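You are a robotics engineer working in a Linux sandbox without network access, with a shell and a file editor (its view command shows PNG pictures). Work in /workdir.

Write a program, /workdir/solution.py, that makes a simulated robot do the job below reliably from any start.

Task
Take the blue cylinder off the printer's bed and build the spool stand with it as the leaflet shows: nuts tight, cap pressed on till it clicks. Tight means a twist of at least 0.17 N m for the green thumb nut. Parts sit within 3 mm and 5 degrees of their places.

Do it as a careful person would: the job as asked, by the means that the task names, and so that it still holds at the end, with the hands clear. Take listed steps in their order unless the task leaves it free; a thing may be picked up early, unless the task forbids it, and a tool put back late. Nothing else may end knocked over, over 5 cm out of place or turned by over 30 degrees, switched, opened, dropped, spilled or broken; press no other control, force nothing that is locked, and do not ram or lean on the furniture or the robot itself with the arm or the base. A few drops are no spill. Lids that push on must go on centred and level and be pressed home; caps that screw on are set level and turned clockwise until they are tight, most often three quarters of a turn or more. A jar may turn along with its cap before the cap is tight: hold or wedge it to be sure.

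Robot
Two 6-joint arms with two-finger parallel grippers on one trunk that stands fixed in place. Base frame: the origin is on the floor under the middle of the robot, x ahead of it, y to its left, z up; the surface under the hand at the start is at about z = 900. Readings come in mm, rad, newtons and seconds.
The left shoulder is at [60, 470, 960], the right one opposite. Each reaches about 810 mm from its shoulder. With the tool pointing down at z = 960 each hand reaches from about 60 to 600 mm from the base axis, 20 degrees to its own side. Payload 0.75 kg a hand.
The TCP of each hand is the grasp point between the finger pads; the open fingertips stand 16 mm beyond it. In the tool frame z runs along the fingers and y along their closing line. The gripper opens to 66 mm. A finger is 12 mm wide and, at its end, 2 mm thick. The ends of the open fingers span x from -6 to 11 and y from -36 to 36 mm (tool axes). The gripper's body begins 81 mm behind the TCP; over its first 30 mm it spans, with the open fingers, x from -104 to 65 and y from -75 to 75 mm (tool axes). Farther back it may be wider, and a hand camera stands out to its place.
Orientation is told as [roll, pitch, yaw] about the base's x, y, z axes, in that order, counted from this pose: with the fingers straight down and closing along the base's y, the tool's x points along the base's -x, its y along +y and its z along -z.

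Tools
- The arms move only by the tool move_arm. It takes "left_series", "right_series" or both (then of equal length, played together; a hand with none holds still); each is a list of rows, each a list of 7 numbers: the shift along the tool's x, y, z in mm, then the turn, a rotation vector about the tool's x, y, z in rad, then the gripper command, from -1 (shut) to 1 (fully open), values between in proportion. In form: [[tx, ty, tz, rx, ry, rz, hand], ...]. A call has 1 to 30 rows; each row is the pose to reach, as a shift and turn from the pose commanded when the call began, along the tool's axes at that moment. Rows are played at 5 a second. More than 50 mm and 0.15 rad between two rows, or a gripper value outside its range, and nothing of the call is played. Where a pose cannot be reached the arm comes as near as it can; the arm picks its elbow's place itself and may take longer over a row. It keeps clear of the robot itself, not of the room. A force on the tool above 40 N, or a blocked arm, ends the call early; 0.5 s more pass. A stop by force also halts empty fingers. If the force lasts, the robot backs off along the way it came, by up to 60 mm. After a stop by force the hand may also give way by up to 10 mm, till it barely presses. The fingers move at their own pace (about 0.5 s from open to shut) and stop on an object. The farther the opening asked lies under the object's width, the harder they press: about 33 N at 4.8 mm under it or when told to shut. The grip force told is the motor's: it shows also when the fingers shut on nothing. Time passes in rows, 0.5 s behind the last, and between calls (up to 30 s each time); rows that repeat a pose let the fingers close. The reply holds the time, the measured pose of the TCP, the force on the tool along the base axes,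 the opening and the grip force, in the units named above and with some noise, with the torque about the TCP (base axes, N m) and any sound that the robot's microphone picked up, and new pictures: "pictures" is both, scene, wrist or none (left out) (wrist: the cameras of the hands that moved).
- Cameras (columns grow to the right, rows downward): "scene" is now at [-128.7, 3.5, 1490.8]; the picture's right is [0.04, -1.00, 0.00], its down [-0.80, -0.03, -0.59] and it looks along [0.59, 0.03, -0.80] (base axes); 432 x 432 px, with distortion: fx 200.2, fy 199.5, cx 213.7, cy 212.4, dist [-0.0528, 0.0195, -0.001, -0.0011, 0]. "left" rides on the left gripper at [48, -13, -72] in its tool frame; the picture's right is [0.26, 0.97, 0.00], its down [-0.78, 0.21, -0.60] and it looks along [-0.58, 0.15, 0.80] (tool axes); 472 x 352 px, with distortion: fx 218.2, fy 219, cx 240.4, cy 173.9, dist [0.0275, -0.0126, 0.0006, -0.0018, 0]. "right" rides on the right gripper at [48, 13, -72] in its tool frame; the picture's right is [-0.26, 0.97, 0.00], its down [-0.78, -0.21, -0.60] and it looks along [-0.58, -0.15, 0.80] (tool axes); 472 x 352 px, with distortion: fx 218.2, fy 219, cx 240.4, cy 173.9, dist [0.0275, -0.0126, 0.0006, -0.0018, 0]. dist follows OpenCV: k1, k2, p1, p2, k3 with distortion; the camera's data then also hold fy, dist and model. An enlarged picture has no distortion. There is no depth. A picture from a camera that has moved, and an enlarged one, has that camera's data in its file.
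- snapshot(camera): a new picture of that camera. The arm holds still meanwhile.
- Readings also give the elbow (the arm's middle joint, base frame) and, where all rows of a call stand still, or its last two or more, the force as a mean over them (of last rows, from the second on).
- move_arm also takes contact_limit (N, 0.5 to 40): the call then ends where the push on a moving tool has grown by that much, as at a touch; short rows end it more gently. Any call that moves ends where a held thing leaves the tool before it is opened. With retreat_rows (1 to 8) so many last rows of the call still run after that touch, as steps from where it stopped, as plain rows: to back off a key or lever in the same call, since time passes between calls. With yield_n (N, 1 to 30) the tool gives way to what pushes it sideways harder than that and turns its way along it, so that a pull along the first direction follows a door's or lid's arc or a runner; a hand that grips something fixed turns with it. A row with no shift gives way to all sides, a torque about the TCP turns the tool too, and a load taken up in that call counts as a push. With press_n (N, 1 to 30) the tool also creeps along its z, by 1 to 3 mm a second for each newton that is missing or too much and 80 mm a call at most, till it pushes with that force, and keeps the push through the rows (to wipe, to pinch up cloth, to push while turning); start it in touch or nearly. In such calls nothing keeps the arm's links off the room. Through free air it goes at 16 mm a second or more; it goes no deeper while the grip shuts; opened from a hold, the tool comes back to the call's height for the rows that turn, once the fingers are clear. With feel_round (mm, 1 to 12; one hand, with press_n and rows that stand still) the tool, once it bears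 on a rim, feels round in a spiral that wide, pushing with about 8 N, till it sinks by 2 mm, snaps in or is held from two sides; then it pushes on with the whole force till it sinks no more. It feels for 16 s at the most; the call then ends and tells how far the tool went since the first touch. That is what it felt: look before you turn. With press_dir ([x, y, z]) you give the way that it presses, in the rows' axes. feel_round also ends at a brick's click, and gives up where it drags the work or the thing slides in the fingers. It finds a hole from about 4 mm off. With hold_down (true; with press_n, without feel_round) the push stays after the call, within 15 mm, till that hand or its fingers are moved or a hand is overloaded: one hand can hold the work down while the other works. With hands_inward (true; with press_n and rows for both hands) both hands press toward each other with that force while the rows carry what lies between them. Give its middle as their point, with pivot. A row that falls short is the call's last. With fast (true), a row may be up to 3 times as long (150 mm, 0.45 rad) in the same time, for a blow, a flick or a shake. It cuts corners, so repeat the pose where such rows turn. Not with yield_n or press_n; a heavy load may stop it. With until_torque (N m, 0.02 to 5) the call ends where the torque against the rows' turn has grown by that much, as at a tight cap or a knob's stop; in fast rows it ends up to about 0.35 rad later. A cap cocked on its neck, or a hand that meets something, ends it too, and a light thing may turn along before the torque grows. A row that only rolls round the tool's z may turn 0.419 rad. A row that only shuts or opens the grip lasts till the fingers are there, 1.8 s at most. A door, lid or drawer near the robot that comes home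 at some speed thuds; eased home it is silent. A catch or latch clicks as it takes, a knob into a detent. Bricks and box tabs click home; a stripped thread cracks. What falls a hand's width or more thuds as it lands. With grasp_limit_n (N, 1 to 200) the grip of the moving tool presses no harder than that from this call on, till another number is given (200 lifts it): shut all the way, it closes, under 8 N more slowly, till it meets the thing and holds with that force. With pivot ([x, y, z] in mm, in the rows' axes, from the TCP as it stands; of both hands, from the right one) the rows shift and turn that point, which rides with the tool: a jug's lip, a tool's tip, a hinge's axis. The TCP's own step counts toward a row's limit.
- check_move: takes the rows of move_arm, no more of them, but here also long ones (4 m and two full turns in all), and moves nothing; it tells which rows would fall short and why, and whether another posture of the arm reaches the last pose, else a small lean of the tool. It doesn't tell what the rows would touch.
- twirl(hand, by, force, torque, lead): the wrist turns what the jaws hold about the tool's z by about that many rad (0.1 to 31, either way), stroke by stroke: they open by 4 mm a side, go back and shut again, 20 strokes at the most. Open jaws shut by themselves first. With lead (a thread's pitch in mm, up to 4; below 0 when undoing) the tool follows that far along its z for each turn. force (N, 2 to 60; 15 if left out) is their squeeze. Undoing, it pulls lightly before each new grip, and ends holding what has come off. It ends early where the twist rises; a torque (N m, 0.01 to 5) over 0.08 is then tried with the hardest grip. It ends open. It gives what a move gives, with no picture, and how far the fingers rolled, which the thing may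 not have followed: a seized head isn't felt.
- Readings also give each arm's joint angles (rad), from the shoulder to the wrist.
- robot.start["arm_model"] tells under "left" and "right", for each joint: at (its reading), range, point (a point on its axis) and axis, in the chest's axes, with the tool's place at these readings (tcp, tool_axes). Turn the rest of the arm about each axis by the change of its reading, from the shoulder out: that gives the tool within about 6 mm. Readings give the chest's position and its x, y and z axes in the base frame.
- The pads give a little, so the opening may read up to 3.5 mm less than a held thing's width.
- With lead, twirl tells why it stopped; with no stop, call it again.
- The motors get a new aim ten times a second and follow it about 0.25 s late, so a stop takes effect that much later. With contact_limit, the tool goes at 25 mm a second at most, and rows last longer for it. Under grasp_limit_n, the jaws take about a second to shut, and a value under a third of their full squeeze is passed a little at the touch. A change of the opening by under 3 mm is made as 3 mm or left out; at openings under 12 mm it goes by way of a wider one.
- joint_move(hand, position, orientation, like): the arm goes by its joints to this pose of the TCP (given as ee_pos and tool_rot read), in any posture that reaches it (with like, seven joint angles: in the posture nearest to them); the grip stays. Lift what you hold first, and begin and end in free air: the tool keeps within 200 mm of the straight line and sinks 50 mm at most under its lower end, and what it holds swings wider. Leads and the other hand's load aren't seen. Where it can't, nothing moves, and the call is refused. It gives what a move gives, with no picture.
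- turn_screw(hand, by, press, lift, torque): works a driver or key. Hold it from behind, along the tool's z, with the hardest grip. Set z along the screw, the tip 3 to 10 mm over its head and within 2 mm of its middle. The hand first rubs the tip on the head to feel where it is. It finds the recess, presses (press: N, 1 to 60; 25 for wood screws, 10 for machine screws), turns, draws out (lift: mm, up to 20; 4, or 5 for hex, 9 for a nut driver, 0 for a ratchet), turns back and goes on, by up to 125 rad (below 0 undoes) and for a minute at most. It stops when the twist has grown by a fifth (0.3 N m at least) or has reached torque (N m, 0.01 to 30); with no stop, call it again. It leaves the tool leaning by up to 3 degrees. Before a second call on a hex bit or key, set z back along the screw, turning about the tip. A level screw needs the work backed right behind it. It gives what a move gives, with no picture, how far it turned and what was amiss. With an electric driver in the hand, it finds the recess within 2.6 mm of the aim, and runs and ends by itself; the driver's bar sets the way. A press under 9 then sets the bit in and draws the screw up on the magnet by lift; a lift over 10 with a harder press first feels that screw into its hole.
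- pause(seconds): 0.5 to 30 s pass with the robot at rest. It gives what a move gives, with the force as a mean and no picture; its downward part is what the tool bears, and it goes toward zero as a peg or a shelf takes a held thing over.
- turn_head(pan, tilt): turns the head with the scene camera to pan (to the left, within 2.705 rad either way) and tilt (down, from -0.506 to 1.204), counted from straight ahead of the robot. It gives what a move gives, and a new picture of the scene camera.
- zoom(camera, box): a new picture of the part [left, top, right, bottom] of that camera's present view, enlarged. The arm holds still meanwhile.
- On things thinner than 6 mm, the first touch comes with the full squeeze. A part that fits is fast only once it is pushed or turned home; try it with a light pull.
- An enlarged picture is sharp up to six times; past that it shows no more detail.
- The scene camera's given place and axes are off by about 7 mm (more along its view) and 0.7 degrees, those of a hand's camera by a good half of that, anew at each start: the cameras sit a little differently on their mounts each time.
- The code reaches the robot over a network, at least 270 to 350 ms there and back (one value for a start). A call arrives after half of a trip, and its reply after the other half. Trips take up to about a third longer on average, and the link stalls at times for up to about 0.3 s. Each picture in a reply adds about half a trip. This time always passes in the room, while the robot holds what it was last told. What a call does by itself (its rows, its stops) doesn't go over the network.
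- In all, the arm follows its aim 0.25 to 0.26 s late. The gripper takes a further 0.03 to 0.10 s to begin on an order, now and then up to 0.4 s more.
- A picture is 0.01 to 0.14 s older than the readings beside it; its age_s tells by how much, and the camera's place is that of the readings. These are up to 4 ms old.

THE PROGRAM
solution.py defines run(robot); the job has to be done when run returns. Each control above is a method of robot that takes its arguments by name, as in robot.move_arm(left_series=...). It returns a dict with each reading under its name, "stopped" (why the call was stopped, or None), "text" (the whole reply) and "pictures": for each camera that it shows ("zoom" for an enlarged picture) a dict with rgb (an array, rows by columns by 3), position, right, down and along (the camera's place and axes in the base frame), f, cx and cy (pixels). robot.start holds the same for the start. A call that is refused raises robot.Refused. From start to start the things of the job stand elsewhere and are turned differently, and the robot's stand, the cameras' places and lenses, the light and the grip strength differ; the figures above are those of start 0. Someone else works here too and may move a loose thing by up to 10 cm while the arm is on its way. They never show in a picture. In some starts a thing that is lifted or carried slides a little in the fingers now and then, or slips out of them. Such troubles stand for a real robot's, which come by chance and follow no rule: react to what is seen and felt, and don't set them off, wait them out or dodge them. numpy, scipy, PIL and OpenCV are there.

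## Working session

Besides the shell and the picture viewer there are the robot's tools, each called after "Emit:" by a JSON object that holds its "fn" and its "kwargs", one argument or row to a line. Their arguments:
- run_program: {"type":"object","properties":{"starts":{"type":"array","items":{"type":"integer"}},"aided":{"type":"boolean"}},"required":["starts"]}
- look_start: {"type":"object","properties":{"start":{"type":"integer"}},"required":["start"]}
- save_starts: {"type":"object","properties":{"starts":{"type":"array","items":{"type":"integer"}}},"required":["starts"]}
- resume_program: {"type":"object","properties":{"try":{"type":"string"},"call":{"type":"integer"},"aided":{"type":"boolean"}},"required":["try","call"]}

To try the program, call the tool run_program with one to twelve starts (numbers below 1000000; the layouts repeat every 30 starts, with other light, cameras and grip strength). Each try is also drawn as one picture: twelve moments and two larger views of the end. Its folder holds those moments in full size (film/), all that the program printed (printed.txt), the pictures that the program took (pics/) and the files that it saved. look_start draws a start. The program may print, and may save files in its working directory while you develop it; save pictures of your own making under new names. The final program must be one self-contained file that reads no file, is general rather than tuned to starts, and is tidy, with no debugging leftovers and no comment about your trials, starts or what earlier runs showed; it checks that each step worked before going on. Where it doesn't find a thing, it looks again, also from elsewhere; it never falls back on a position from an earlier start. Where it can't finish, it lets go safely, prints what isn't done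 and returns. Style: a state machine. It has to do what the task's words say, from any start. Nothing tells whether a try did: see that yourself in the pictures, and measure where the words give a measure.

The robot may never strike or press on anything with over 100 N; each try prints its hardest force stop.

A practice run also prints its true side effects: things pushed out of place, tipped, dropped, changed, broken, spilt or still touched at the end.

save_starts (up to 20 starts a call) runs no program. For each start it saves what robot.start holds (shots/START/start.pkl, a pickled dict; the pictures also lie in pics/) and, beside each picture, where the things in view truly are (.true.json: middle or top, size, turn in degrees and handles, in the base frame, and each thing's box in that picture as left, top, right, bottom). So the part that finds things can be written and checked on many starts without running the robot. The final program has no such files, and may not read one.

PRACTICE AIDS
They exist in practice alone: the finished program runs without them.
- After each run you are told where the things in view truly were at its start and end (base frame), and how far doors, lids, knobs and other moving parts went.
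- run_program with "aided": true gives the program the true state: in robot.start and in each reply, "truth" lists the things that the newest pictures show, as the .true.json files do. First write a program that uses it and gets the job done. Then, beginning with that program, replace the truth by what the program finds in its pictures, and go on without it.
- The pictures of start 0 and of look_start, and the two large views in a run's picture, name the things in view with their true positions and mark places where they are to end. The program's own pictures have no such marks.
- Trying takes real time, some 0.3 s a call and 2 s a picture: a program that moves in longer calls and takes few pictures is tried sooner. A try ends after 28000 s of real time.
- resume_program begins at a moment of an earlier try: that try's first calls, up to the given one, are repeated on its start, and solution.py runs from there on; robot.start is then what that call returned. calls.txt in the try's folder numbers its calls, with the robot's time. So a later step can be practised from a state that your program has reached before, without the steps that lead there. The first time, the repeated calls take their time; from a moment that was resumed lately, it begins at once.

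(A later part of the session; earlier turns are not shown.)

Emit:
{"fn": "run_program", "kwargs": {
  "starts": [17,33,37,42,50,72,57,51,41,54,55,36],
  "aided": true
}}

```text
start 17: the program ran to its end; ended at 896 s after 398 calls; force stops 0; side effects: none; picture: runs/025_start17/film.png
truly, at the start (base frame, mm): spool stand base middle [510.0, 60.0, 931.0], turned -85.0 degrees; blue cylinder middle [800.0, -272.0, 1061.0], turned -96.0 degrees; cone clamp middle [550.0, -217.0, 925.0], turned -18.0 degrees; platter bearing middle [361.0, 28.0, 906.0], turned -118.0 degrees; spool platter middle [502.0, 248.0, 926.0], turned -80.0 degrees; green thumb nut middle [342.0, -133.0, 907.0], turned -52.0 degrees; green thumb nut middle [382.0, 180.0, 907.0], turned -115.0 degrees; end cap middle [395.0, 294.0, 910.0], turned 105.0 degrees; open glue pot middle [620.0, 35.0, 909.0], turned -90.0 degrees; sanding block middle [655.0, 290.0, 915.0], turned -32.0 degrees; sponge middle [685.0, 145.0, 916.0]; foam glue dabber middle [665.0, -25.0, 925.0]; spool stand leaflet middle [440.0, 556.0, 1033.0], turned -83.0 degrees
truly, at the end (base frame, mm): spool stand base middle [508.0, 58.0, 931.0], turned -86.0 degrees; blue cylinder middle [507.0, 59.0, 982.0], turned -47.0 degrees; cone clamp middle [508.0, 59.0, 939.0], turned 94.0 degrees; platter bearing middle [507.0, 59.0, 970.0], turned -105.0 degrees; spool platter middle [507.0, 59.0, 1002.0], turned -130.0 degrees; green thumb nut middle [513.0, -3.0, 953.0], turned -98.0 degrees; green thumb nut middle [503.0, 120.0, 953.0], turned -151.0 degrees; end cap middle [507.0, 59.0, 1046.0], turned -14.0 degrees; support scrap middle [596.0, -629.0, 905.0], turned 30.0 degrees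; memory stick middle [650.0, -658.0, 930.0], turned -90.0 degrees; memory stick middle [650.0, -692.0, 930.0], turned -90.0 degrees; stick rack middle [650.0, -675.0, 907.0], turned -90.0 degrees
truly, parts that move: laptop lid turns from 0 (shut) to 135 (open) degrees: 123 at the start, 123 to 123 on the way, 123 at the end; cable chain slides from 0 (shut) to 52 (open) mm: 0 at the start, 0 to 0 on the way, 0 at the end; print bed slides from 0 (shut) to 150 (open) mm: 150 at the start, 150 to 150 on the way, 150 at the end; printer gantry slides from 0 (shut) to 162 (open) mm: 0 at the start, 0 to 0 on the way, 0 at the end; printer print button slides from 0 (shut) to 2 (open) mm: -0 at the start, -0 to -0 on the way, -0 at the end; print head slides from 0 (shut) to 100 (open) mm: 0 at the start, 0 to 0 on the way, 0 at the end; printer heat button slides from 0 (shut) to 2 (open) mm: -0 at the start, -0 to -0 on the way, -0 at the end; printer power switch turns from -12 (shut) to 12 (open) degrees: 12 at the start, 12 to 12 on the way, 12 at the end
[311] bearing on the shaft: the part is no longer where it was
The spool stand is built.
calls 398 cpu 56 real 1745

start 33: the program ran to its end; ended at 847 s after 382 calls; force stops 0; side effects: none; picture: runs/025_start33/film.png
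truly, at the start (base frame, mm): spool stand base middle [416.0, -120.0, 931.0], turned 92.0 degrees; blue cylinder middle [779.0, -367.0, 1061.0], turned 32.0 degrees; cone clamp middle [536.0, -391.0, 925.0], turned -133.0 degrees; platter bearing middle [349.0, -271.0, 906.0], turned 103.0 degrees; spool platter middle [404.0, 118.0, 926.0], turned -88.0 degrees; green thumb nut middle [515.0, -226.0, 907.0], turned -45.0 degrees; green thumb nut middle [308.0, -103.0, 907.0], turned 66.0 degrees; end cap middle [501.0, 161.0, 910.0], turned 4.0 degrees; foam glue dabber middle [615.0, -175.0, 925.0]; open glue pot middle [570.0, -115.0, 909.0], turned -90.0 degrees; cable chain middle [705.0, -363.0, 1229.0], slid to 0.0 (shut 0.0, open 52.0); sanding block middle [605.0, 140.0, 915.0], turned -32.0 degrees; sponge middle [635.0, -5.0, 916.0]; spool stand leaflet middle [400.0, 420.0, 1033.0], turned -90.0 degrees; print bed middle [747.0, -422.0, 984.0], slid to 150.0 (shut 0.0, open 150.0); printer gantry middle [773.0, -436.0, 1219.0], slid to 0.0 (shut 0.0, open 162.0)
truly, at the end (base frame, mm): spool stand base middle [415.0, -120.0, 931.0], turned 92.0 degrees; blue cylinder middle [415.0, -120.0, 982.0], turned 77.0 degrees; cone clamp middle [415.0, -120.0, 939.0], turned -88.0 degrees; spool platter middle [414.0, -120.0, 1002.0], turned -103.0 degrees; green thumb nut middle [417.0, -182.0, 953.0], turned -44.0 degrees; green thumb nut middle [413.0, -58.0, 953.0], turned 48.0 degrees; end cap middle [415.0, -120.0, 1046.0], turned -97.0 degrees; support scrap middle [546.0, -779.0, 905.0], turned 30.0 degrees; memory stick middle [600.0, -808.0, 930.0], turned -90.0 degrees; printer print button middle [669.0, -671.0, 1052.0], slid to -0.0 (shut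 0.0, open 2.0); printer heat button middle [669.0, -703.0, 1052.0], slid to -0.0 (shut 0.0, open 2.0); printer home button middle [669.0, -671.0, 1024.0], slid to -0.0 (shut 0.0, open 2.0); printer purge button middle [669.0, -735.0, 1052.0], slid to -0.0 (shut 0.0, open 2.0); printer bed out button middle [669.0, -703.0, 1024.0], slid to -0.0 (shut 0.0, open 2.0); printer stop button middle [669.0, -735.0, 1024.0], slid to -0.0 (shut 0.0, open 2.0); memory stick middle [600.0, -842.0, 930.0], turned -90.0 degrees
truly, parts that move: cable chain slides from 0 (shut) to 52 (open) mm: 0 at the start, 0 to 0 on the way, 0 at the end; print bed slides from 0 (shut) to 150 (open) mm: 150 at the start, 150 to 150 on the way, 150 at the end; printer gantry slides from 0 (shut) to 162 (open) mm: 0 at the start, 0 to 0 on the way, 0 at the end; printer print button slides from 0 (shut) to 2 (open) mm: -0 at the start, -0 to -0 on the way, -0 at the end; printer heat button slides from 0 (shut) to 2 (open) mm: -0 at the start, -0 to -0 on the way, -0 at the end; printer home button slides from 0 (shut) to 2 (open) mm: -0 at the start, -0 to -0 on the way, -0 at the end; printer bed out button slides from 0 (shut) to 2 (open) mm: -0 at the start, -0 to -0 on the way, -0 at the end; printer stop button slides from 0 (shut) to 2 (open) mm: -0 at the start, -0 to -0 on the way, -0 at the end
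The spool stand is built.
calls 382 cpu 54 real 1602

start 37: the program ran to its end; ended at 975 s after 425 calls; force stops 0; side effects: none; picture: runs/025_start37/film.png
truly, at the start (base frame, mm): spool stand base middle [465.0, 20.0, 931.0], turned -90.0 degrees; blue cylinder middle [827.0, -318.0, 1061.0], turned -79.0 degrees; cone clamp middle [474.0, -146.0, 925.0], turned 10.0 degrees; platter bearing middle [498.0, -365.0, 906.0], turned 162.0 degrees; spool platter middle [479.0, 186.0, 926.0], turned 80.0 degrees; green thumb nut middle [457.0, -258.0, 907.0], turned -89.0 degrees; green thumb nut middle [360.0, -107.0, 907.0], turned 170.0 degrees; end cap middle [365.0, 243.0, 910.0], turned 141.0 degrees; open glue pot middle [620.0, -15.0, 909.0], turned -90.0 degrees; foam glue dabber middle [665.0, -75.0, 925.0]; spool stand leaflet middle [429.0, 500.0, 1033.0], turned -92.0 degrees
truly, at the end (base frame, mm): spool stand base middle [464.0, 19.0, 931.0], turned -91.0 degrees; blue cylinder middle [464.0, 20.0, 982.0], turned -57.0 degrees; cone clamp middle [464.0, 19.0, 939.0], turned 89.0 degrees; spool platter middle [463.0, 20.0, 1002.0], turned 40.0 degrees; green thumb nut middle [463.0, -43.0, 953.0], turned -105.0 degrees; green thumb nut middle [464.0, 81.0, 953.0], turned 155.0 degrees; end cap middle [464.0, 20.0, 1046.0], turned 27.0 degrees; memory stick middle [650.0, -708.0, 930.0], turned -90.0 degrees; memory stick middle [650.0, -742.0, 930.0], turned -90.0 degrees; stick rack middle [650.0, -725.0, 907.0], turned -90.0 degrees
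truly, parts that move: laptop lid turns from 0 (shut) to 135 (open) degrees: 123 at the start, 123 to 123 on the way, 123 at the end; cable chain slides from 0 (shut) to 52 (open) mm: 0 at the start, 0 to 0 on the way, 0 at the end; print bed slides from 0 (shut) to 150 (open) mm: 150 at the start, 150 to 150 on the way, 150 at the end; printer gantry slides from 0 (shut) to 162 (open) mm: 0 at the start, 0 to 0 on the way, 0 at the end; print head slides from 0 (shut) to 100 (open) mm: 0 at the start, 0 to 0 on the way, 0 at the end; printer print button slides from 0 (shut) to 2 (open) mm: -0 at the start, -0 to -0 on the way, -0 at the end; printer home button slides from 0 (shut) to 2 (open) mm: -0 at the start, -0 to -0 on the way, -0 at the end; printer unload button slides from 0 (shut) to 2 (open) mm: -0 at the start, -0 to -0 on the way, -0 at the end
[60] cylinder in the ring: the part has not gone down to its place
The spool stand is built.
calls 425 cpu 57 real 1883

start 42: the program ran to its end; ended at 1007 s after 466 calls; force stops 0; side effects: none; picture: runs/025_start42/film.png
truly, at the start (base frame, mm): spool stand base middle [422.0, -20.0, 931.0], turned 1.0 degrees; blue cylinder middle [693.0, -290.0, 1061.0], turned 89.0 degrees; cone clamp middle [469.0, -285.0, 925.0], turned 10.0 degrees; platter bearing middle [362.0, -160.0, 906.0], turned -162.0 degrees; spool platter middle [444.0, 206.0, 926.0], turned 4.0 degrees; green thumb nut middle [414.0, 98.0, 907.0], turned 39.0 degrees; green thumb nut middle [349.0, -269.0, 907.0], turned -159.0 degrees; end cap middle [326.0, 88.0, 910.0], turned 55.0 degrees; spool stand leaflet middle [424.0, 494.0, 1033.0], turned -88.0 degrees; printed base plate middle [630.0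, 400.0, 909.0], turned -86.0 degrees; sanding block middle [605.0, 240.0, 915.0], turned -32.0 degrees; open glue pot middle [570.0, -15.0, 909.0], turned -90.0 degrees; foam glue dabber middle [615.0, -75.0, 925.0]; printed test pin middle [760.0, 335.0, 930.0], turned -90.0 degrees; cable chain middle [705.0, -263.0, 1229.0], slid to 0.0 (shut 0.0, open 52.0); bore gauge middle [780.0, 410.0, 917.0], turned -90.0 degrees
truly, at the end (base frame, mm): spool stand base middle [422.0, -19.0, 931.0], turned 1.0 degrees; blue cylinder middle [422.0, -19.0, 982.0], turned 102.0 degrees; cone clamp middle [422.0, -19.0, 939.0], turned 1.0 degrees; spool platter middle [422.0, -19.0, 1002.0], turned -110.0 degrees; green thumb nut middle [484.0, -18.0, 953.0], turned -71.0 degrees; green thumb nut middle [360.0, -20.0, 953.0], turned -175.0 degrees; end cap middle [422.0, -19.0, 1046.0], turned 57.0 degrees; memory stick middle [600.0, -708.0, 930.0], turned -90.0 degrees; memory stick middle [600.0, -742.0, 930.0], turned -90.0 degrees; stick rack middle [600.0, -725.0, 907.0], turned -90.0 degrees
truly, parts that move: cable chain slides from 0 (shut) to 52 (open) mm: 0 at the start, 0 to 0 on the way, 0 at the end; printer purge button slides from 0 (shut) to 2 (open) mm: -0 at the start, -0 to -0 on the way, -0 at the end; printer heat button slides from 0 (shut) to 2 (open) mm: -0 at the start, -0 to -0 on the way, -0 at the end; printer stop button slides from 0 (shut) to 2 (open) mm: -0 at the start, -0 to -0 on the way, -0 at the end; printer bed out button slides from 0 (shut) to 2 (open) mm: -0 at the start, -0 to -0 on the way, -0 at the end; printer load button slides from 0 (shut) to 2 (open) mm: -0 at the start, -0 to -0 on the way, -0 at the end; printer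 unload button slides from 0 (shut) to 2 (open) mm: -0 at the start, -0 to -0 on the way, -0 at the end; printer power switch turns from -12 (shut) to 12 (open) degrees: 12 at the start, 12 to 12 on the way, 12 at the end
[90] first nut tight: the part is no longer where it was
The spool stand is built.
calls 466 cpu 61 real 1935

start 50: the program ran to its end; ended at 874 s after 375 calls; force stops 0; side effects: none; picture: runs/025_start50/film.png
truly, at the start (base frame, mm): spool stand base middle [397.0, 143.0, 931.0], turned -80.0 degrees; blue cylinder middle [757.0, -162.0, 1061.0], turned -104.0 degrees; cone clamp middle [519.0, -105.0, 925.0], turned -83.0 degrees; platter bearing middle [356.0, -24.0, 906.0], turned -90.0 degrees; spool platter middle [398.0, 351.0, 926.0], turned -95.0 degrees; green thumb nut middle [269.0, 51.0, 907.0], turned 108.0 degrees; green thumb nut middle [327.0, -94.0, 907.0], turned -109.0 degrees; end cap middle [298.0, 326.0, 910.0], turned -64.0 degrees; open glue pot middle [570.0, 135.0, 909.0], turned -90.0 degrees; foam glue dabber middle [615.0, 75.0, 925.0]; sponge middle [635.0, 245.0, 916.0]; sanding block middle [605.0, 390.0, 915.0], turned -32.0 degrees; cable chain middle [705.0, -113.0, 1229.0], slid to 0.0 (shut 0.0, open 52.0)
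truly, at the end (base frame, mm): spool stand base middle [398.0, 141.0, 931.0], turned -79.0 degrees; blue cylinder middle [398.0, 142.0, 982.0], turned -73.0 degrees; cone clamp middle [398.0, 141.0, 939.0], turned -79.0 degrees; platter bearing middle [398.0, 142.0, 970.0], turned -66.0 degrees; spool platter middle [398.0, 142.0, 1002.0], turned -162.0 degrees; green thumb nut middle [386.0, 202.0, 953.0], turned 99.0 degrees; green thumb nut middle [410.0, 80.0, 953.0], turned -142.0 degrees; end cap middle [398.0, 142.0, 1046.0], turned -82.0 degrees; support scrap middle [546.0, -529.0, 905.0], turned 30.0 degrees; memory stick middle [600.0, -592.0, 930.0], turned -90.0 degrees; memory stick middle [600.0, -558.0, 930.0], turned -90.0 degrees; stick rack middle [600.0, -575.0, 907.0], turned -90.0 degrees; printer purge button middle [669.0, -485.0, 1052.0], slid to -0.0 (shut 0.0, open 2.0); printer stop button middle [669.0, -485.0, 1024.0], slid to -0.0 (shut 0.0, open 2.0)
truly, parts that move: cable chain slides from 0 (shut) to 52 (open) mm: 0 at the start, 0 to 0 on the way, 0 at the end; printer purge button slides from 0 (shut) to 2 (open) mm: -0 at the start, -0 to -0 on the way, -0 at the end; printer stop button slides from 0 (shut) to 2 (open) mm: -0 at the start, -0 to -0 on the way, -0 at the end; laptop lid turns from 0 (shut) to 135 (open) degrees: 123 at the start, 123 to 123 on the way, 123 at the end; print bed slides from 0 (shut) to 150 (open) mm: 150 at the start, 150 to 150 on the way, 150 at the end; printer gantry slides from 0 (shut) to 162 (open) mm: 0 at the start, 0 to 0 on the way, 0 at the end; printer print button slides from 0 (shut) to 2 (open) mm: -0 at the start, -0 to -0 on the way, -0 at the end; printer home button slides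 from 0 (shut) to 2 (open) mm: -0 at the start, -0 to -0 on the way, -0 at the end
The spool stand is built.
calls 375 cpu 56 real 1678

start 72: the program ran to its end; ended at 2542 s after 1203 calls; force stops 0; side effects: st platter on the floor; picture: runs/025_start72/film.png
truly, at the start (base frame, mm): spool stand base middle [422.0, -20.0, 931.0], turned 0.0 degrees; blue cylinder middle [693.0, -290.0, 1061.0], turned 89.0 degrees; cone clamp middle [469.0, -285.0, 925.0], turned 10.0 degrees; platter bearing middle [362.0, -160.0, 906.0], turned -162.0 degrees; spool platter middle [444.0, 206.0, 926.0], turned 4.0 degrees; green thumb nut middle [414.0, 98.0, 907.0], turned 39.0 degrees; green thumb nut middle [349.0, -269.0, 907.0], turned -159.0 degrees; end cap middle [326.0, 88.0, 910.0], turned 55.0 degrees; open glue pot middle [570.0, -15.0, 909.0], turned -90.0 degrees; foam glue dabber middle [615.0, -75.0, 925.0]; sponge middle [635.0, 95.0, 916.0]; sanding block middle [605.0, 240.0, 915.0], turned -32.0 degrees; cable chain middle [705.0, -263.0, 1229.0], slid to 0.0 (shut 0.0, open 52.0)
truly, at the end (base frame, mm): spool stand base middle [425.0, -17.0, 931.0], turned 2.0 degrees; blue cylinder middle [366.0, -245.0, 923.0], turned 39.0 degrees; cone clamp middle [425.0, -18.0, 939.0], turned 2.0 degrees; platter bearing middle [383.0, -90.0, 915.0], turned 149.0 degrees; spool platter middle [287.0, -187.0, 26.0], turned -174.0 degrees; green thumb nut middle [487.0, -15.0, 953.0], turned -35.0 degrees; green thumb nut middle [363.0, -20.0, 953.0], turned -175.0 degrees; end cap middle [424.0, -17.0, 974.0], turned 42.0 degrees; support scrap middle [546.0, -679.0, 905.0], turned 30.0 degrees; memory stick middle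 [600.0, -708.0, 930.0], turned -90.0 degrees; memory stick middle [600.0, -742.0, 930.0], turned -90.0 degrees; stick rack middle [600.0, -725.0, 907.0], turned -90.0 degrees; printer purge button middle [669.0, -635.0, 1052.0], slid to -0.0 (shut 0.0, open 2.0); printer heat button middle [669.0, -603.0, 1052.0], slid to -0.0 (shut 0.0, open 2.0); printer stop button middle [669.0, -635.0, 1024.0], slid to -0.0 (shut 0.0, open 2.0); printer bed out button middle [669.0, -603.0, 1024.0], slid to -0.0 (shut 0.0, open 2.0)
truly, parts that move: cable chain slides from 0 (shut) to 52 (open) mm: 0 at the start, 0 to 0 on the way, 0 at the end; printer power switch turns from -12 (shut) to 12 (open) degrees: 12 at the start, 12 to 12 on the way, 12 at the end; printer purge button slides from 0 (shut) to 2 (open) mm: -0 at the start, -0 to -0 on the way, -0 at the end; printer heat button slides from 0 (shut) to 2 (open) mm: -0 at the start, -0 to -0 on the way, -0 at the end; printer stop button slides from 0 (shut) to 2 (open) mm: -0 at the start, -0 to -0 on the way, -0 at the end; printer bed out button slides from 0 (shut) to 2 (open) mm: -0 at the start, -0 to -0 on the way, -0 at the end; laptop lid turns from 0 (shut) to 135 (open) degrees: 123 at the start, 123 to 123 on the way, 123 at the end; print bed slides from 0 (shut) to 150 (open) mm: 150 at the start, 150 to 150 on the way, 150 at the end
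[64] clamp on the studs: the part in the hand cannot be made out
[80] clamp on the studs: the part does not go onto its guide
[99] clamp on the studs: the part does not go onto its guide
[131] clamp on the studs: the part in the hand cannot be made out
[139] clamp on the studs: the part in the hand cannot be made out
[183] clamp on the studs: the part has not gone down to its place
[216] clamp on the studs: the part has not gone down to its place
[659] cap pressed on: the cap has not clicked
[727] cap pressed on: the cap has not clicked
[734] cap pressed on: the part has not gone down to its place
[781] cap pressed on: the part is not on the stand
[849] cap pressed on: the part is no longer where it was
[918] cap pressed on: the part is no longer where it was
[990] cap pressed on: the part is no longer where it was
[1059] cap pressed on: the part is no longer where it was
[1131] cap pressed on: the part is no longer where it was
[1135] cap pressed on: no arm can get at the part
[1200] cap pressed on: the part is no longer where it was
Not done: cap pressed on
calls 1203 cpu 342 real 4197

start 57: the program ran to its end; ended at 896 s after 403 calls; force stops 0; side effects: none; picture: runs/025_start57/film.png
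truly, at the start (base frame, mm): spool stand base middle [490.0, 112.0, 931.0], turned -94.0 degrees; blue cylinder middle [744.0, -233.0, 1061.0], turned -70.0 degrees; cone clamp middle [530.0, -101.0, 925.0], turned -30.0 degrees; platter bearing middle [362.0, 17.0, 906.0], turned -85.0 degrees; spool platter middle [499.0, 289.0, 926.0], turned 5.0 degrees; green thumb nut middle [395.0, 175.0, 907.0], turned 143.0 degrees; green thumb nut middle [494.0, -230.0, 907.0], turned 175.0 degrees; end cap middle [370.0, 269.0, 910.0], turned 171.0 degrees; open glue pot middle [620.0, 35.0, 909.0], turned -90.0 degrees; foam glue dabber middle [665.0, -25.0, 925.0]
truly, at the end (base frame, mm): spool stand base middle [488.0, 111.0, 931.0], turned -94.0 degrees; blue cylinder middle [487.0, 111.0, 982.0], turned -44.0 degrees; cone clamp middle [488.0, 111.0, 939.0], turned -94.0 degrees; platter bearing middle [487.0, 111.0, 970.0], turned -58.0 degrees; spool platter middle [487.0, 111.0, 1002.0], turned -64.0 degrees; green thumb nut middle [492.0, 173.0, 953.0], turned 113.0 degrees; green thumb nut middle [483.0, 49.0, 953.0], turned 153.0 degrees; end cap middle [487.0, 111.0, 1046.0], turned 164.0 degrees; support scrap middle [596.0, -629.0, 905.0], turned 30.0 degrees; memory stick middle [650.0, -658.0, 930.0], turned -90.0 degrees; memory stick middle [650.0, -692.0, 930.0], turned -90.0 degrees; stick rack middle [650.0, -675.0, 907.0], turned -90.0 degrees
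truly, parts that move: laptop lid turns from 0 (shut) to 135 (open) degrees: 123 at the start, 123 to 123 on the way, 123 at the end; top bench drawer unit drawer slides from 0 (shut) to 445 (open) mm: 0 at the start, 0 to 0 on the way, 0 at the end; cable chain slides from 0 (shut) to 52 (open) mm: 0 at the start, 0 to 0 on the way, 0 at the end; print bed slides from 0 (shut) to 150 (open) mm: 150 at the start, 150 to 150 on the way, 150 at the end; printer gantry slides from 0 (shut) to 162 (open) mm: 0 at the start, 0 to 0 on the way, 0 at the end; printer home button slides from 0 (shut) to 2 (open) mm: -0 at the start, -0 to -0 on the way, -0 at the end; print head slides from 0 (shut) to 100 (open) mm: 0 at the start, 0 to 0 on the way, 0 at the end; printer power switch turns from -12 (shut) to 12 (open) degrees: 12 at the start, 12 to 12 on the way, 12 at the end
[315] bearing on the shaft: the part is no longer where it was
The spool stand is built.
calls 403 cpu 57 real 1733

start 51: the program ran to its end; ended at 929 s after 397 calls; force stops 0; side effects: none; picture: runs/025_start51/film.png
truly, at the start (base frame, mm): spool stand base middle [520.0, -11.0, 931.0], turned 87.0 degrees; blue cylinder middle [818.0, -310.0, 1061.0], turned -124.0 degrees; cone clamp middle [555.0, -331.0, 925.0], turned 96.0 degrees; platter bearing middle [378.0, -267.0, 906.0], turned 2.0 degrees; spool platter middle [505.0, 180.0, 926.0], turned -109.0 degrees; green thumb nut middle [385.0, -121.0, 907.0], turned -14.0 degrees; green thumb nut middle [346.0, 181.0, 907.0], turned -34.0 degrees; end cap middle [341.0, 10.0, 910.0], turned 92.0 degrees; open glue pot middle [620.0, -15.0, 909.0], turned -90.0 degrees; foam glue dabber middle [665.0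, -75.0, 925.0]; spool stand leaflet middle [453.0, 495.0, 1033.0], turned -92.0 degrees
truly, at the end (base frame, mm): spool stand base middle [517.0, -13.0, 931.0], turned 85.0 degrees; blue cylinder middle [517.0, -13.0, 982.0], turned -101.0 degrees; cone clamp middle [517.0, -12.0, 939.0], turned 85.0 degrees; spool platter middle [517.0, -14.0, 1002.0], turned 158.0 degrees; green thumb nut middle [512.0, -75.0, 953.0], turned -62.0 degrees; green thumb nut middle [522.0, 49.0, 953.0], turned -72.0 degrees; end cap middle [517.0, -13.0, 1046.0], turned 79.0 degrees; memory stick middle [650.0, -708.0, 930.0], turned -90.0 degrees; memory stick middle [650.0, -742.0, 930.0], turned -90.0 degrees; stick rack middle [650.0, -725.0, 907.0], turned -90.0 degrees
truly, parts that move: laptop lid turns from 0 (shut) to 135 (open) degrees: 123 at the start, 123 to 123 on the way, 123 at the end; cable chain slides from 0 (shut) to 52 (open) mm: 0 at the start, 0 to 0 on the way, 0 at the end; print bed slides from 0 (shut) to 150 (open) mm: 150 at the start, 150 to 150 on the way, 150 at the end; printer gantry slides from 0 (shut) to 162 (open) mm: 0 at the start, 0 to 0 on the way, 0 at the end; print head slides from 0 (shut) to 100 (open) mm: 0 at the start, 0 to 0 on the way, 0 at the end; printer print button slides from 0 (shut) to 2 (open) mm: -0 at the start, -0 to -0 on the way, -0 at the end; printer home button slides from 0 (shut) to 2 (open) mm: -0 at the start, -0 to -0 on the way, -0 at the end; printer heat button slides from 0 (shut) to 2 (open) mm: -0 at the start, -0 to -0 on the way, -0 at the end
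The spool stand is built.
calls 397 cpu 53 real 1765

start 41: the program ran to its end; ended at 864 s after 381 calls; force stops 0; side effects: none; picture: runs/025_start41/film.png
truly, at the start (base frame, mm): spool stand base middle [415.0, 70.0, 931.0], turned -90.0 degrees; blue cylinder middle [766.0, -291.0, 1061.0], turned -100.0 degrees; cone clamp middle [531.0, -218.0, 925.0], turned 166.0 degrees; platter bearing middle [315.0, 249.0, 906.0], turned -174.0 degrees; spool platter middle [432.0, 269.0, 926.0], turned 66.0 degrees; green thumb nut middle [357.0, -118.0, 907.0], turned -63.0 degrees; green thumb nut middle [518.0, 112.0, 907.0], turned -30.0 degrees; end cap middle [510.0, 51.0, 910.0], turned 10.0 degrees; open glue pot middle [570.0, 35.0, 909.0], turned -90.0 degrees; sanding block middle [605.0, 290.0, 915.0], turned -32.0 degrees; foam glue dabber middle [615.0, -25.0, 925.0]; sponge middle [635.0, 145.0, 916.0]; spool stand leaflet middle [400.0, 570.0, 1033.0], turned -90.0 degrees
truly, at the end (base frame, mm): spool stand base middle [417.0, 68.0, 931.0], turned -88.0 degrees; blue cylinder middle [417.0, 68.0, 982.0], turned -66.0 degrees; cone clamp middle [417.0, 68.0, 939.0], turned -88.0 degrees; platter bearing middle [417.0, 68.0, 970.0], turned 171.0 degrees; spool platter middle [416.0, 68.0, 1002.0], turned -3.0 degrees; green thumb nut middle [419.0, 6.0, 953.0], turned -91.0 degrees; green thumb nut middle [414.0, 130.0, 953.0], turned -17.0 degrees; end cap middle [417.0, 68.0, 1046.0], turned 65.0 degrees; support scrap middle [546.0, -629.0, 905.0], turned 30.0 degrees; memory stick middle [600.0, -658.0, 930.0], turned -90.0 degrees; memory stick middle [600.0, -692.0, 930.0], turned -90.0 degrees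; stick rack middle [600.0, -675.0, 907.0], turned -90.0 degrees; printer purge button middle [669.0, -585.0, 1052.0], slid to -0.0 (shut 0.0, open 2.0); printer stop button middle [669.0, -585.0, 1024.0], slid to -0.0 (shut 0.0, open 2.0); printer heat button middle [669.0, -553.0, 1052.0], slid to -0.0 (shut 0.0, open 2.0); printer bed out button middle [669.0, -553.0, 1024.0], slid to -0.0 (shut 0.0, open 2.0)
truly, parts that move: printer purge button slides from 0 (shut) to 2 (open) mm: -0 at the start, -0 to -0 on the way, -0 at the end; printer stop button slides from 0 (shut) to 2 (open) mm: -0 at the start, -0 to -0 on the way, -0 at the end; printer heat button slides from 0 (shut) to 2 (open) mm: -0 at the start, -0 to -0 on the way, -0 at the end; printer bed out button slides from 0 (shut) to 2 (open) mm: -0 at the start, -0 to -0 on the way, -0 at the end; laptop lid turns from 0 (shut) to 135 (open) degrees: 123 at the start, 123 to 123 on the way, 123 at the end; cable chain slides from 0 (shut) to 52 (open) mm: 0 at the start, 0 to 0 on the way, 0 at the end; print bed slides from 0 (shut) to 150 (open) mm: 150 at the start, 150 to 150 on the way, 150 at the end; printer gantry slides from 0 (shut) to 162 (open) mm: 0 at the start, 0 to 0 on the way, 0 at the end
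[311] platter on the shaft: the left arm: stopped in row 6 (left hand): the held thing left the tool; the commanded pose is now the measured one
The spool stand is built.
calls 381 cpu 59 real 1602

start 54: the program ran to its end; ended at 853 s after 366 calls; force stops 0; side effects: none; picture: runs/025_start54/film.png
truly, at the start (base frame, mm): spool stand base middle [480.0, 28.0, 931.0], turned -96.0 degrees; blue cylinder middle [823.0, -331.0, 1061.0], turned -84.0 degrees; cone clamp middle [522.0, -169.0, 925.0], turned 163.0 degrees; platter bearing middle [477.0, -303.0, 906.0], turned -2.0 degrees; spool platter middle [519.0, 227.0, 926.0], turned 93.0 degrees; green thumb nut middle [354.0, -89.0, 907.0], turned 6.0 degrees; green thumb nut middle [358.0, 110.0, 907.0], turned -70.0 degrees; end cap middle [418.0, 211.0, 910.0], turned -96.0 degrees; spool stand leaflet middle [450.0, 520.0, 1033.0], turned -90.0 degrees; open glue pot middle [620.0, -15.0, 909.0], turned -90.0 degrees; sanding block middle [655.0, 240.0, 915.0], turned -32.0 degrees; foam glue dabber middle [665.0, -75.0, 925.0]
truly, at the end (base frame, mm): spool stand base middle [479.0, 27.0, 931.0], turned -96.0 degrees; blue cylinder middle [479.0, 28.0, 982.0], turned -49.0 degrees; cone clamp middle [479.0, 28.0, 939.0], turned -96.0 degrees; spool platter middle [478.0, 28.0, 1002.0], turned 29.0 degrees; green thumb nut middle [473.0, -34.0, 953.0], turned -31.0 degrees; green thumb nut middle [485.0, 89.0, 953.0], turned -88.0 degrees; end cap middle [479.0, 28.0, 1046.0], turned -121.0 degrees; support scrap middle [596.0, -679.0, 905.0], turned 30.0 degrees; memory stick middle [650.0, -708.0, 930.0], turned -90.0 degrees; memory stick middle [650.0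, -742.0, 930.0], turned -90.0 degrees; stick rack middle [650.0, -725.0, 907.0], turned -90.0 degrees
truly, parts that move: laptop lid turns from 0 (shut) to 135 (open) degrees: 123 at the start, 123 to 123 on the way, 123 at the end; cable chain slides from 0 (shut) to 52 (open) mm: 0 at the start, 0 to 0 on the way, 0 at the end; print bed slides from 0 (shut) to 150 (open) mm: 150 at the start, 150 to 150 on the way, 150 at the end; printer gantry slides from 0 (shut) to 162 (open) mm: 0 at the start, 0 to 0 on the way, 0 at the end; print head slides from 0 (shut) to 100 (open) mm: 0 at the start, 0 to 0 on the way, 0 at the end; printer print button slides from 0 (shut) to 2 (open) mm: -0 at the start, -0 to -0 on the way, -0 at the end; printer home button slides from 0 (shut) to 2 (open) mm: -0 at the start, -0 to -0 on the way, -0 at the end; printer unload button slides from 0 (shut) to 2 (open) mm: -0 at the start, -0 to -0 on the way, -0 at the end
The spool stand is built.
calls 366 cpu 53 real 1612

start 55: the program ran to its end; ended at 826 s after 368 calls; force stops 0; side effects: none; picture: runs/025_start55/film.png
truly, at the start (base frame, mm): spool stand base middle [426.0, -109.0, 931.0], turned -93.0 degrees; blue cylinder middle [778.0, -386.0, 1061.0], turned 86.0 degrees; cone clamp middle [497.0, -395.0, 925.0], turned -129.0 degrees; platter bearing middle [554.0, -249.0, 906.0], turned 17.0 degrees; spool platter middle [518.0, 119.0, 926.0], turned 92.0 degrees; green thumb nut middle [390.0, 124.0, 907.0], turned 8.0 degrees; green thumb nut middle [364.0, -277.0, 907.0], turned 29.0 degrees; end cap middle [547.0, -103.0, 910.0], turned 136.0 degrees; spool stand leaflet middle [449.0, 407.0, 1033.0], turned -91.0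 degrees
truly, at the end (base frame, mm): spool stand base middle [425.0, -109.0, 931.0], turned -93.0 degrees; blue cylinder middle [425.0, -109.0, 982.0], turned 124.0 degrees; cone clamp middle [425.0, -109.0, 939.0], turned -93.0 degrees; spool platter middle [425.0, -109.0, 1002.0], turned 3.0 degrees; green thumb nut middle [428.0, -47.0, 953.0], turned -57.0 degrees; green thumb nut middle [422.0, -171.0, 953.0], turned 10.0 degrees; end cap middle [425.0, -109.0, 1046.0], turned 92.0 degrees; support scrap middle [596.0, -779.0, 905.0], turned 30.0 degrees
truly, parts that move: laptop lid turns from 0 (shut) to 135 (open) degrees: 123 at the start, 123 to 123 on the way, 123 at the end; cable chain slides from 0 (shut) to 52 (open) mm: 0 at the start, 0 to 0 on the way, 0 at the end; print bed slides from 0 (shut) to 150 (open) mm: 150 at the start, 150 to 150 on the way, 150 at the end; printer gantry slides from 0 (shut) to 162 (open) mm: 0 at the start, 0 to 0 on the way, 0 at the end; print head slides from 0 (shut) to 100 (open) mm: 0 at the start, 0 to 0 on the way, 0 at the end; printer print button slides from 0 (shut) to 2 (open) mm: -0 at the start, -0 to -0 on the way, -0 at the end; printer heat button slides from 0 (shut) to 2 (open) mm: -0 at the start, -0 to -0 on the way, -0 at the end; printer power switch turns from -12 (shut) to 12 (open) degrees: 12 at the start, 12 to 12 on the way, 12 at the end
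The spool stand is built.
calls 368 cpu 52 real 1515

start 36: the program ran to its end; ended at 854 s after 379 calls; force stops 0; side effects: none; picture: runs/025_start36/film.png
truly, at the start (base frame, mm): spool stand base middle [397.0, -123.0, 931.0], turned -80.0 degrees; blue cylinder middle [721.0, -394.0, 1061.0], turned -48.0 degrees; cone clamp middle [533.0, -365.0, 925.0], turned -144.0 degrees; platter bearing middle [349.0, -313.0, 906.0], turned 65.0 degrees; spool platter middle [457.0, 111.0, 926.0], turned 176.0 degrees; green thumb nut middle [306.0, 68.0, 907.0], turned 129.0 degrees; green thumb nut middle [535.0, -32.0, 907.0], turned -34.0 degrees; end cap middle [358.0, 160.0, 910.0], turned -146.0 degrees; open glue pot middle [570.0, -115.0, 909.0], turned -90.0 degrees; foam glue dabber middle [615.0, -175.0, 925.0]; spool stand leaflet middle [408.0, 417.0, 1033.0], turned -89.0 degrees; sanding block middle [605.0, 140.0, 915.0], turned -32.0 degrees; sponge middle [635.0, -5.0, 916.0]
truly, at the end (base frame, mm): spool stand base middle [395.0, -125.0, 931.0], turned -79.0 degrees; blue cylinder middle [396.0, -125.0, 982.0], turned -7.0 degrees; cone clamp middle [396.0, -125.0, 939.0], turned -79.0 degrees; spool platter middle [396.0, -126.0, 1002.0], turned 166.0 degrees; green thumb nut middle [407.0, -186.0, 953.0], turned 90.0 degrees; green thumb nut middle [383.0, -64.0, 953.0], turned -69.0 degrees; end cap middle [396.0, -125.0, 1046.0], turned -165.0 degrees; support scrap middle [546.0, -779.0, 905.0], turned 30.0 degrees; printer print button middle [669.0, -671.0, 1052.0], slid to -0.0 (shut 0.0, open 2.0); memory stick middle [600.0, -808.0, 930.0], turned -90.0 degrees; printer heat button middle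 [669.0, -703.0, 1052.0], slid to -0.0 (shut 0.0, open 2.0); printer home button middle [669.0, -671.0, 1024.0], slid to -0.0 (shut 0.0, open 2.0); printer purge button middle [669.0, -735.0, 1052.0], slid to -0.0 (shut 0.0, open 2.0); printer bed out button middle [669.0, -703.0, 1024.0], slid to -0.0 (shut 0.0, open 2.0); printer stop button middle [669.0, -735.0, 1024.0], slid to -0.0 (shut 0.0, open 2.0); printer unload button middle [669.0, -671.0, 997.0], slid to -0.0 (shut 0.0, open 2.0)
truly, parts that move: printer print button slides from 0 (shut) to 2 (open) mm: -0 at the start, -0 to -0 on the way, -0 at the end; printer heat button slides from 0 (shut) to 2 (open) mm: -0 at the start, -0 to -0 on the way, -0 at the end; printer home button slides from 0 (shut) to 2 (open) mm: -0 at the start, -0 to -0 on the way, -0 at the end; printer purge button slides from 0 (shut) to 2 (open) mm: -0 at the start, -0 to -0 on the way, -0 at the end; printer bed out button slides from 0 (shut) to 2 (open) mm: -0 at the start, -0 to -0 on the way, -0 at the end; printer stop button slides from 0 (shut) to 2 (open) mm: -0 at the start, -0 to -0 on the way, -0 at the end; printer unload button slides from 0 (shut) to 2 (open) mm: -0 at the start, -0 to -0 on the way, -0 at the end; laptop lid turns from 0 (shut) to 135 (open) degrees: 123 at the start, 123 to 123 on the way, 123 at the end
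[86] first nut tight: the part is no longer where it was
The spool stand is built.
calls 379 cpu 61 real 1592
```

```bash
cd /workdir && wc -l src/*.py && ls runs | tail -15
```

```text
  188 src/10_geometry.py
  212 src/20_shapes.py
  257 src/30_vision.py
  204 src/40_belief.py
  226 src/50_arm.py
  221 src/60_plan.py
  109 src/65_scout.py
  552 src/70_job.py
 1969 total
024_start43
024_start44
024_start50
025_start17
025_start33
025_start36
025_start37
025_start41
025_start42
025_start50
025_start51
025_start54
025_start55
025_start57
025_start72
```

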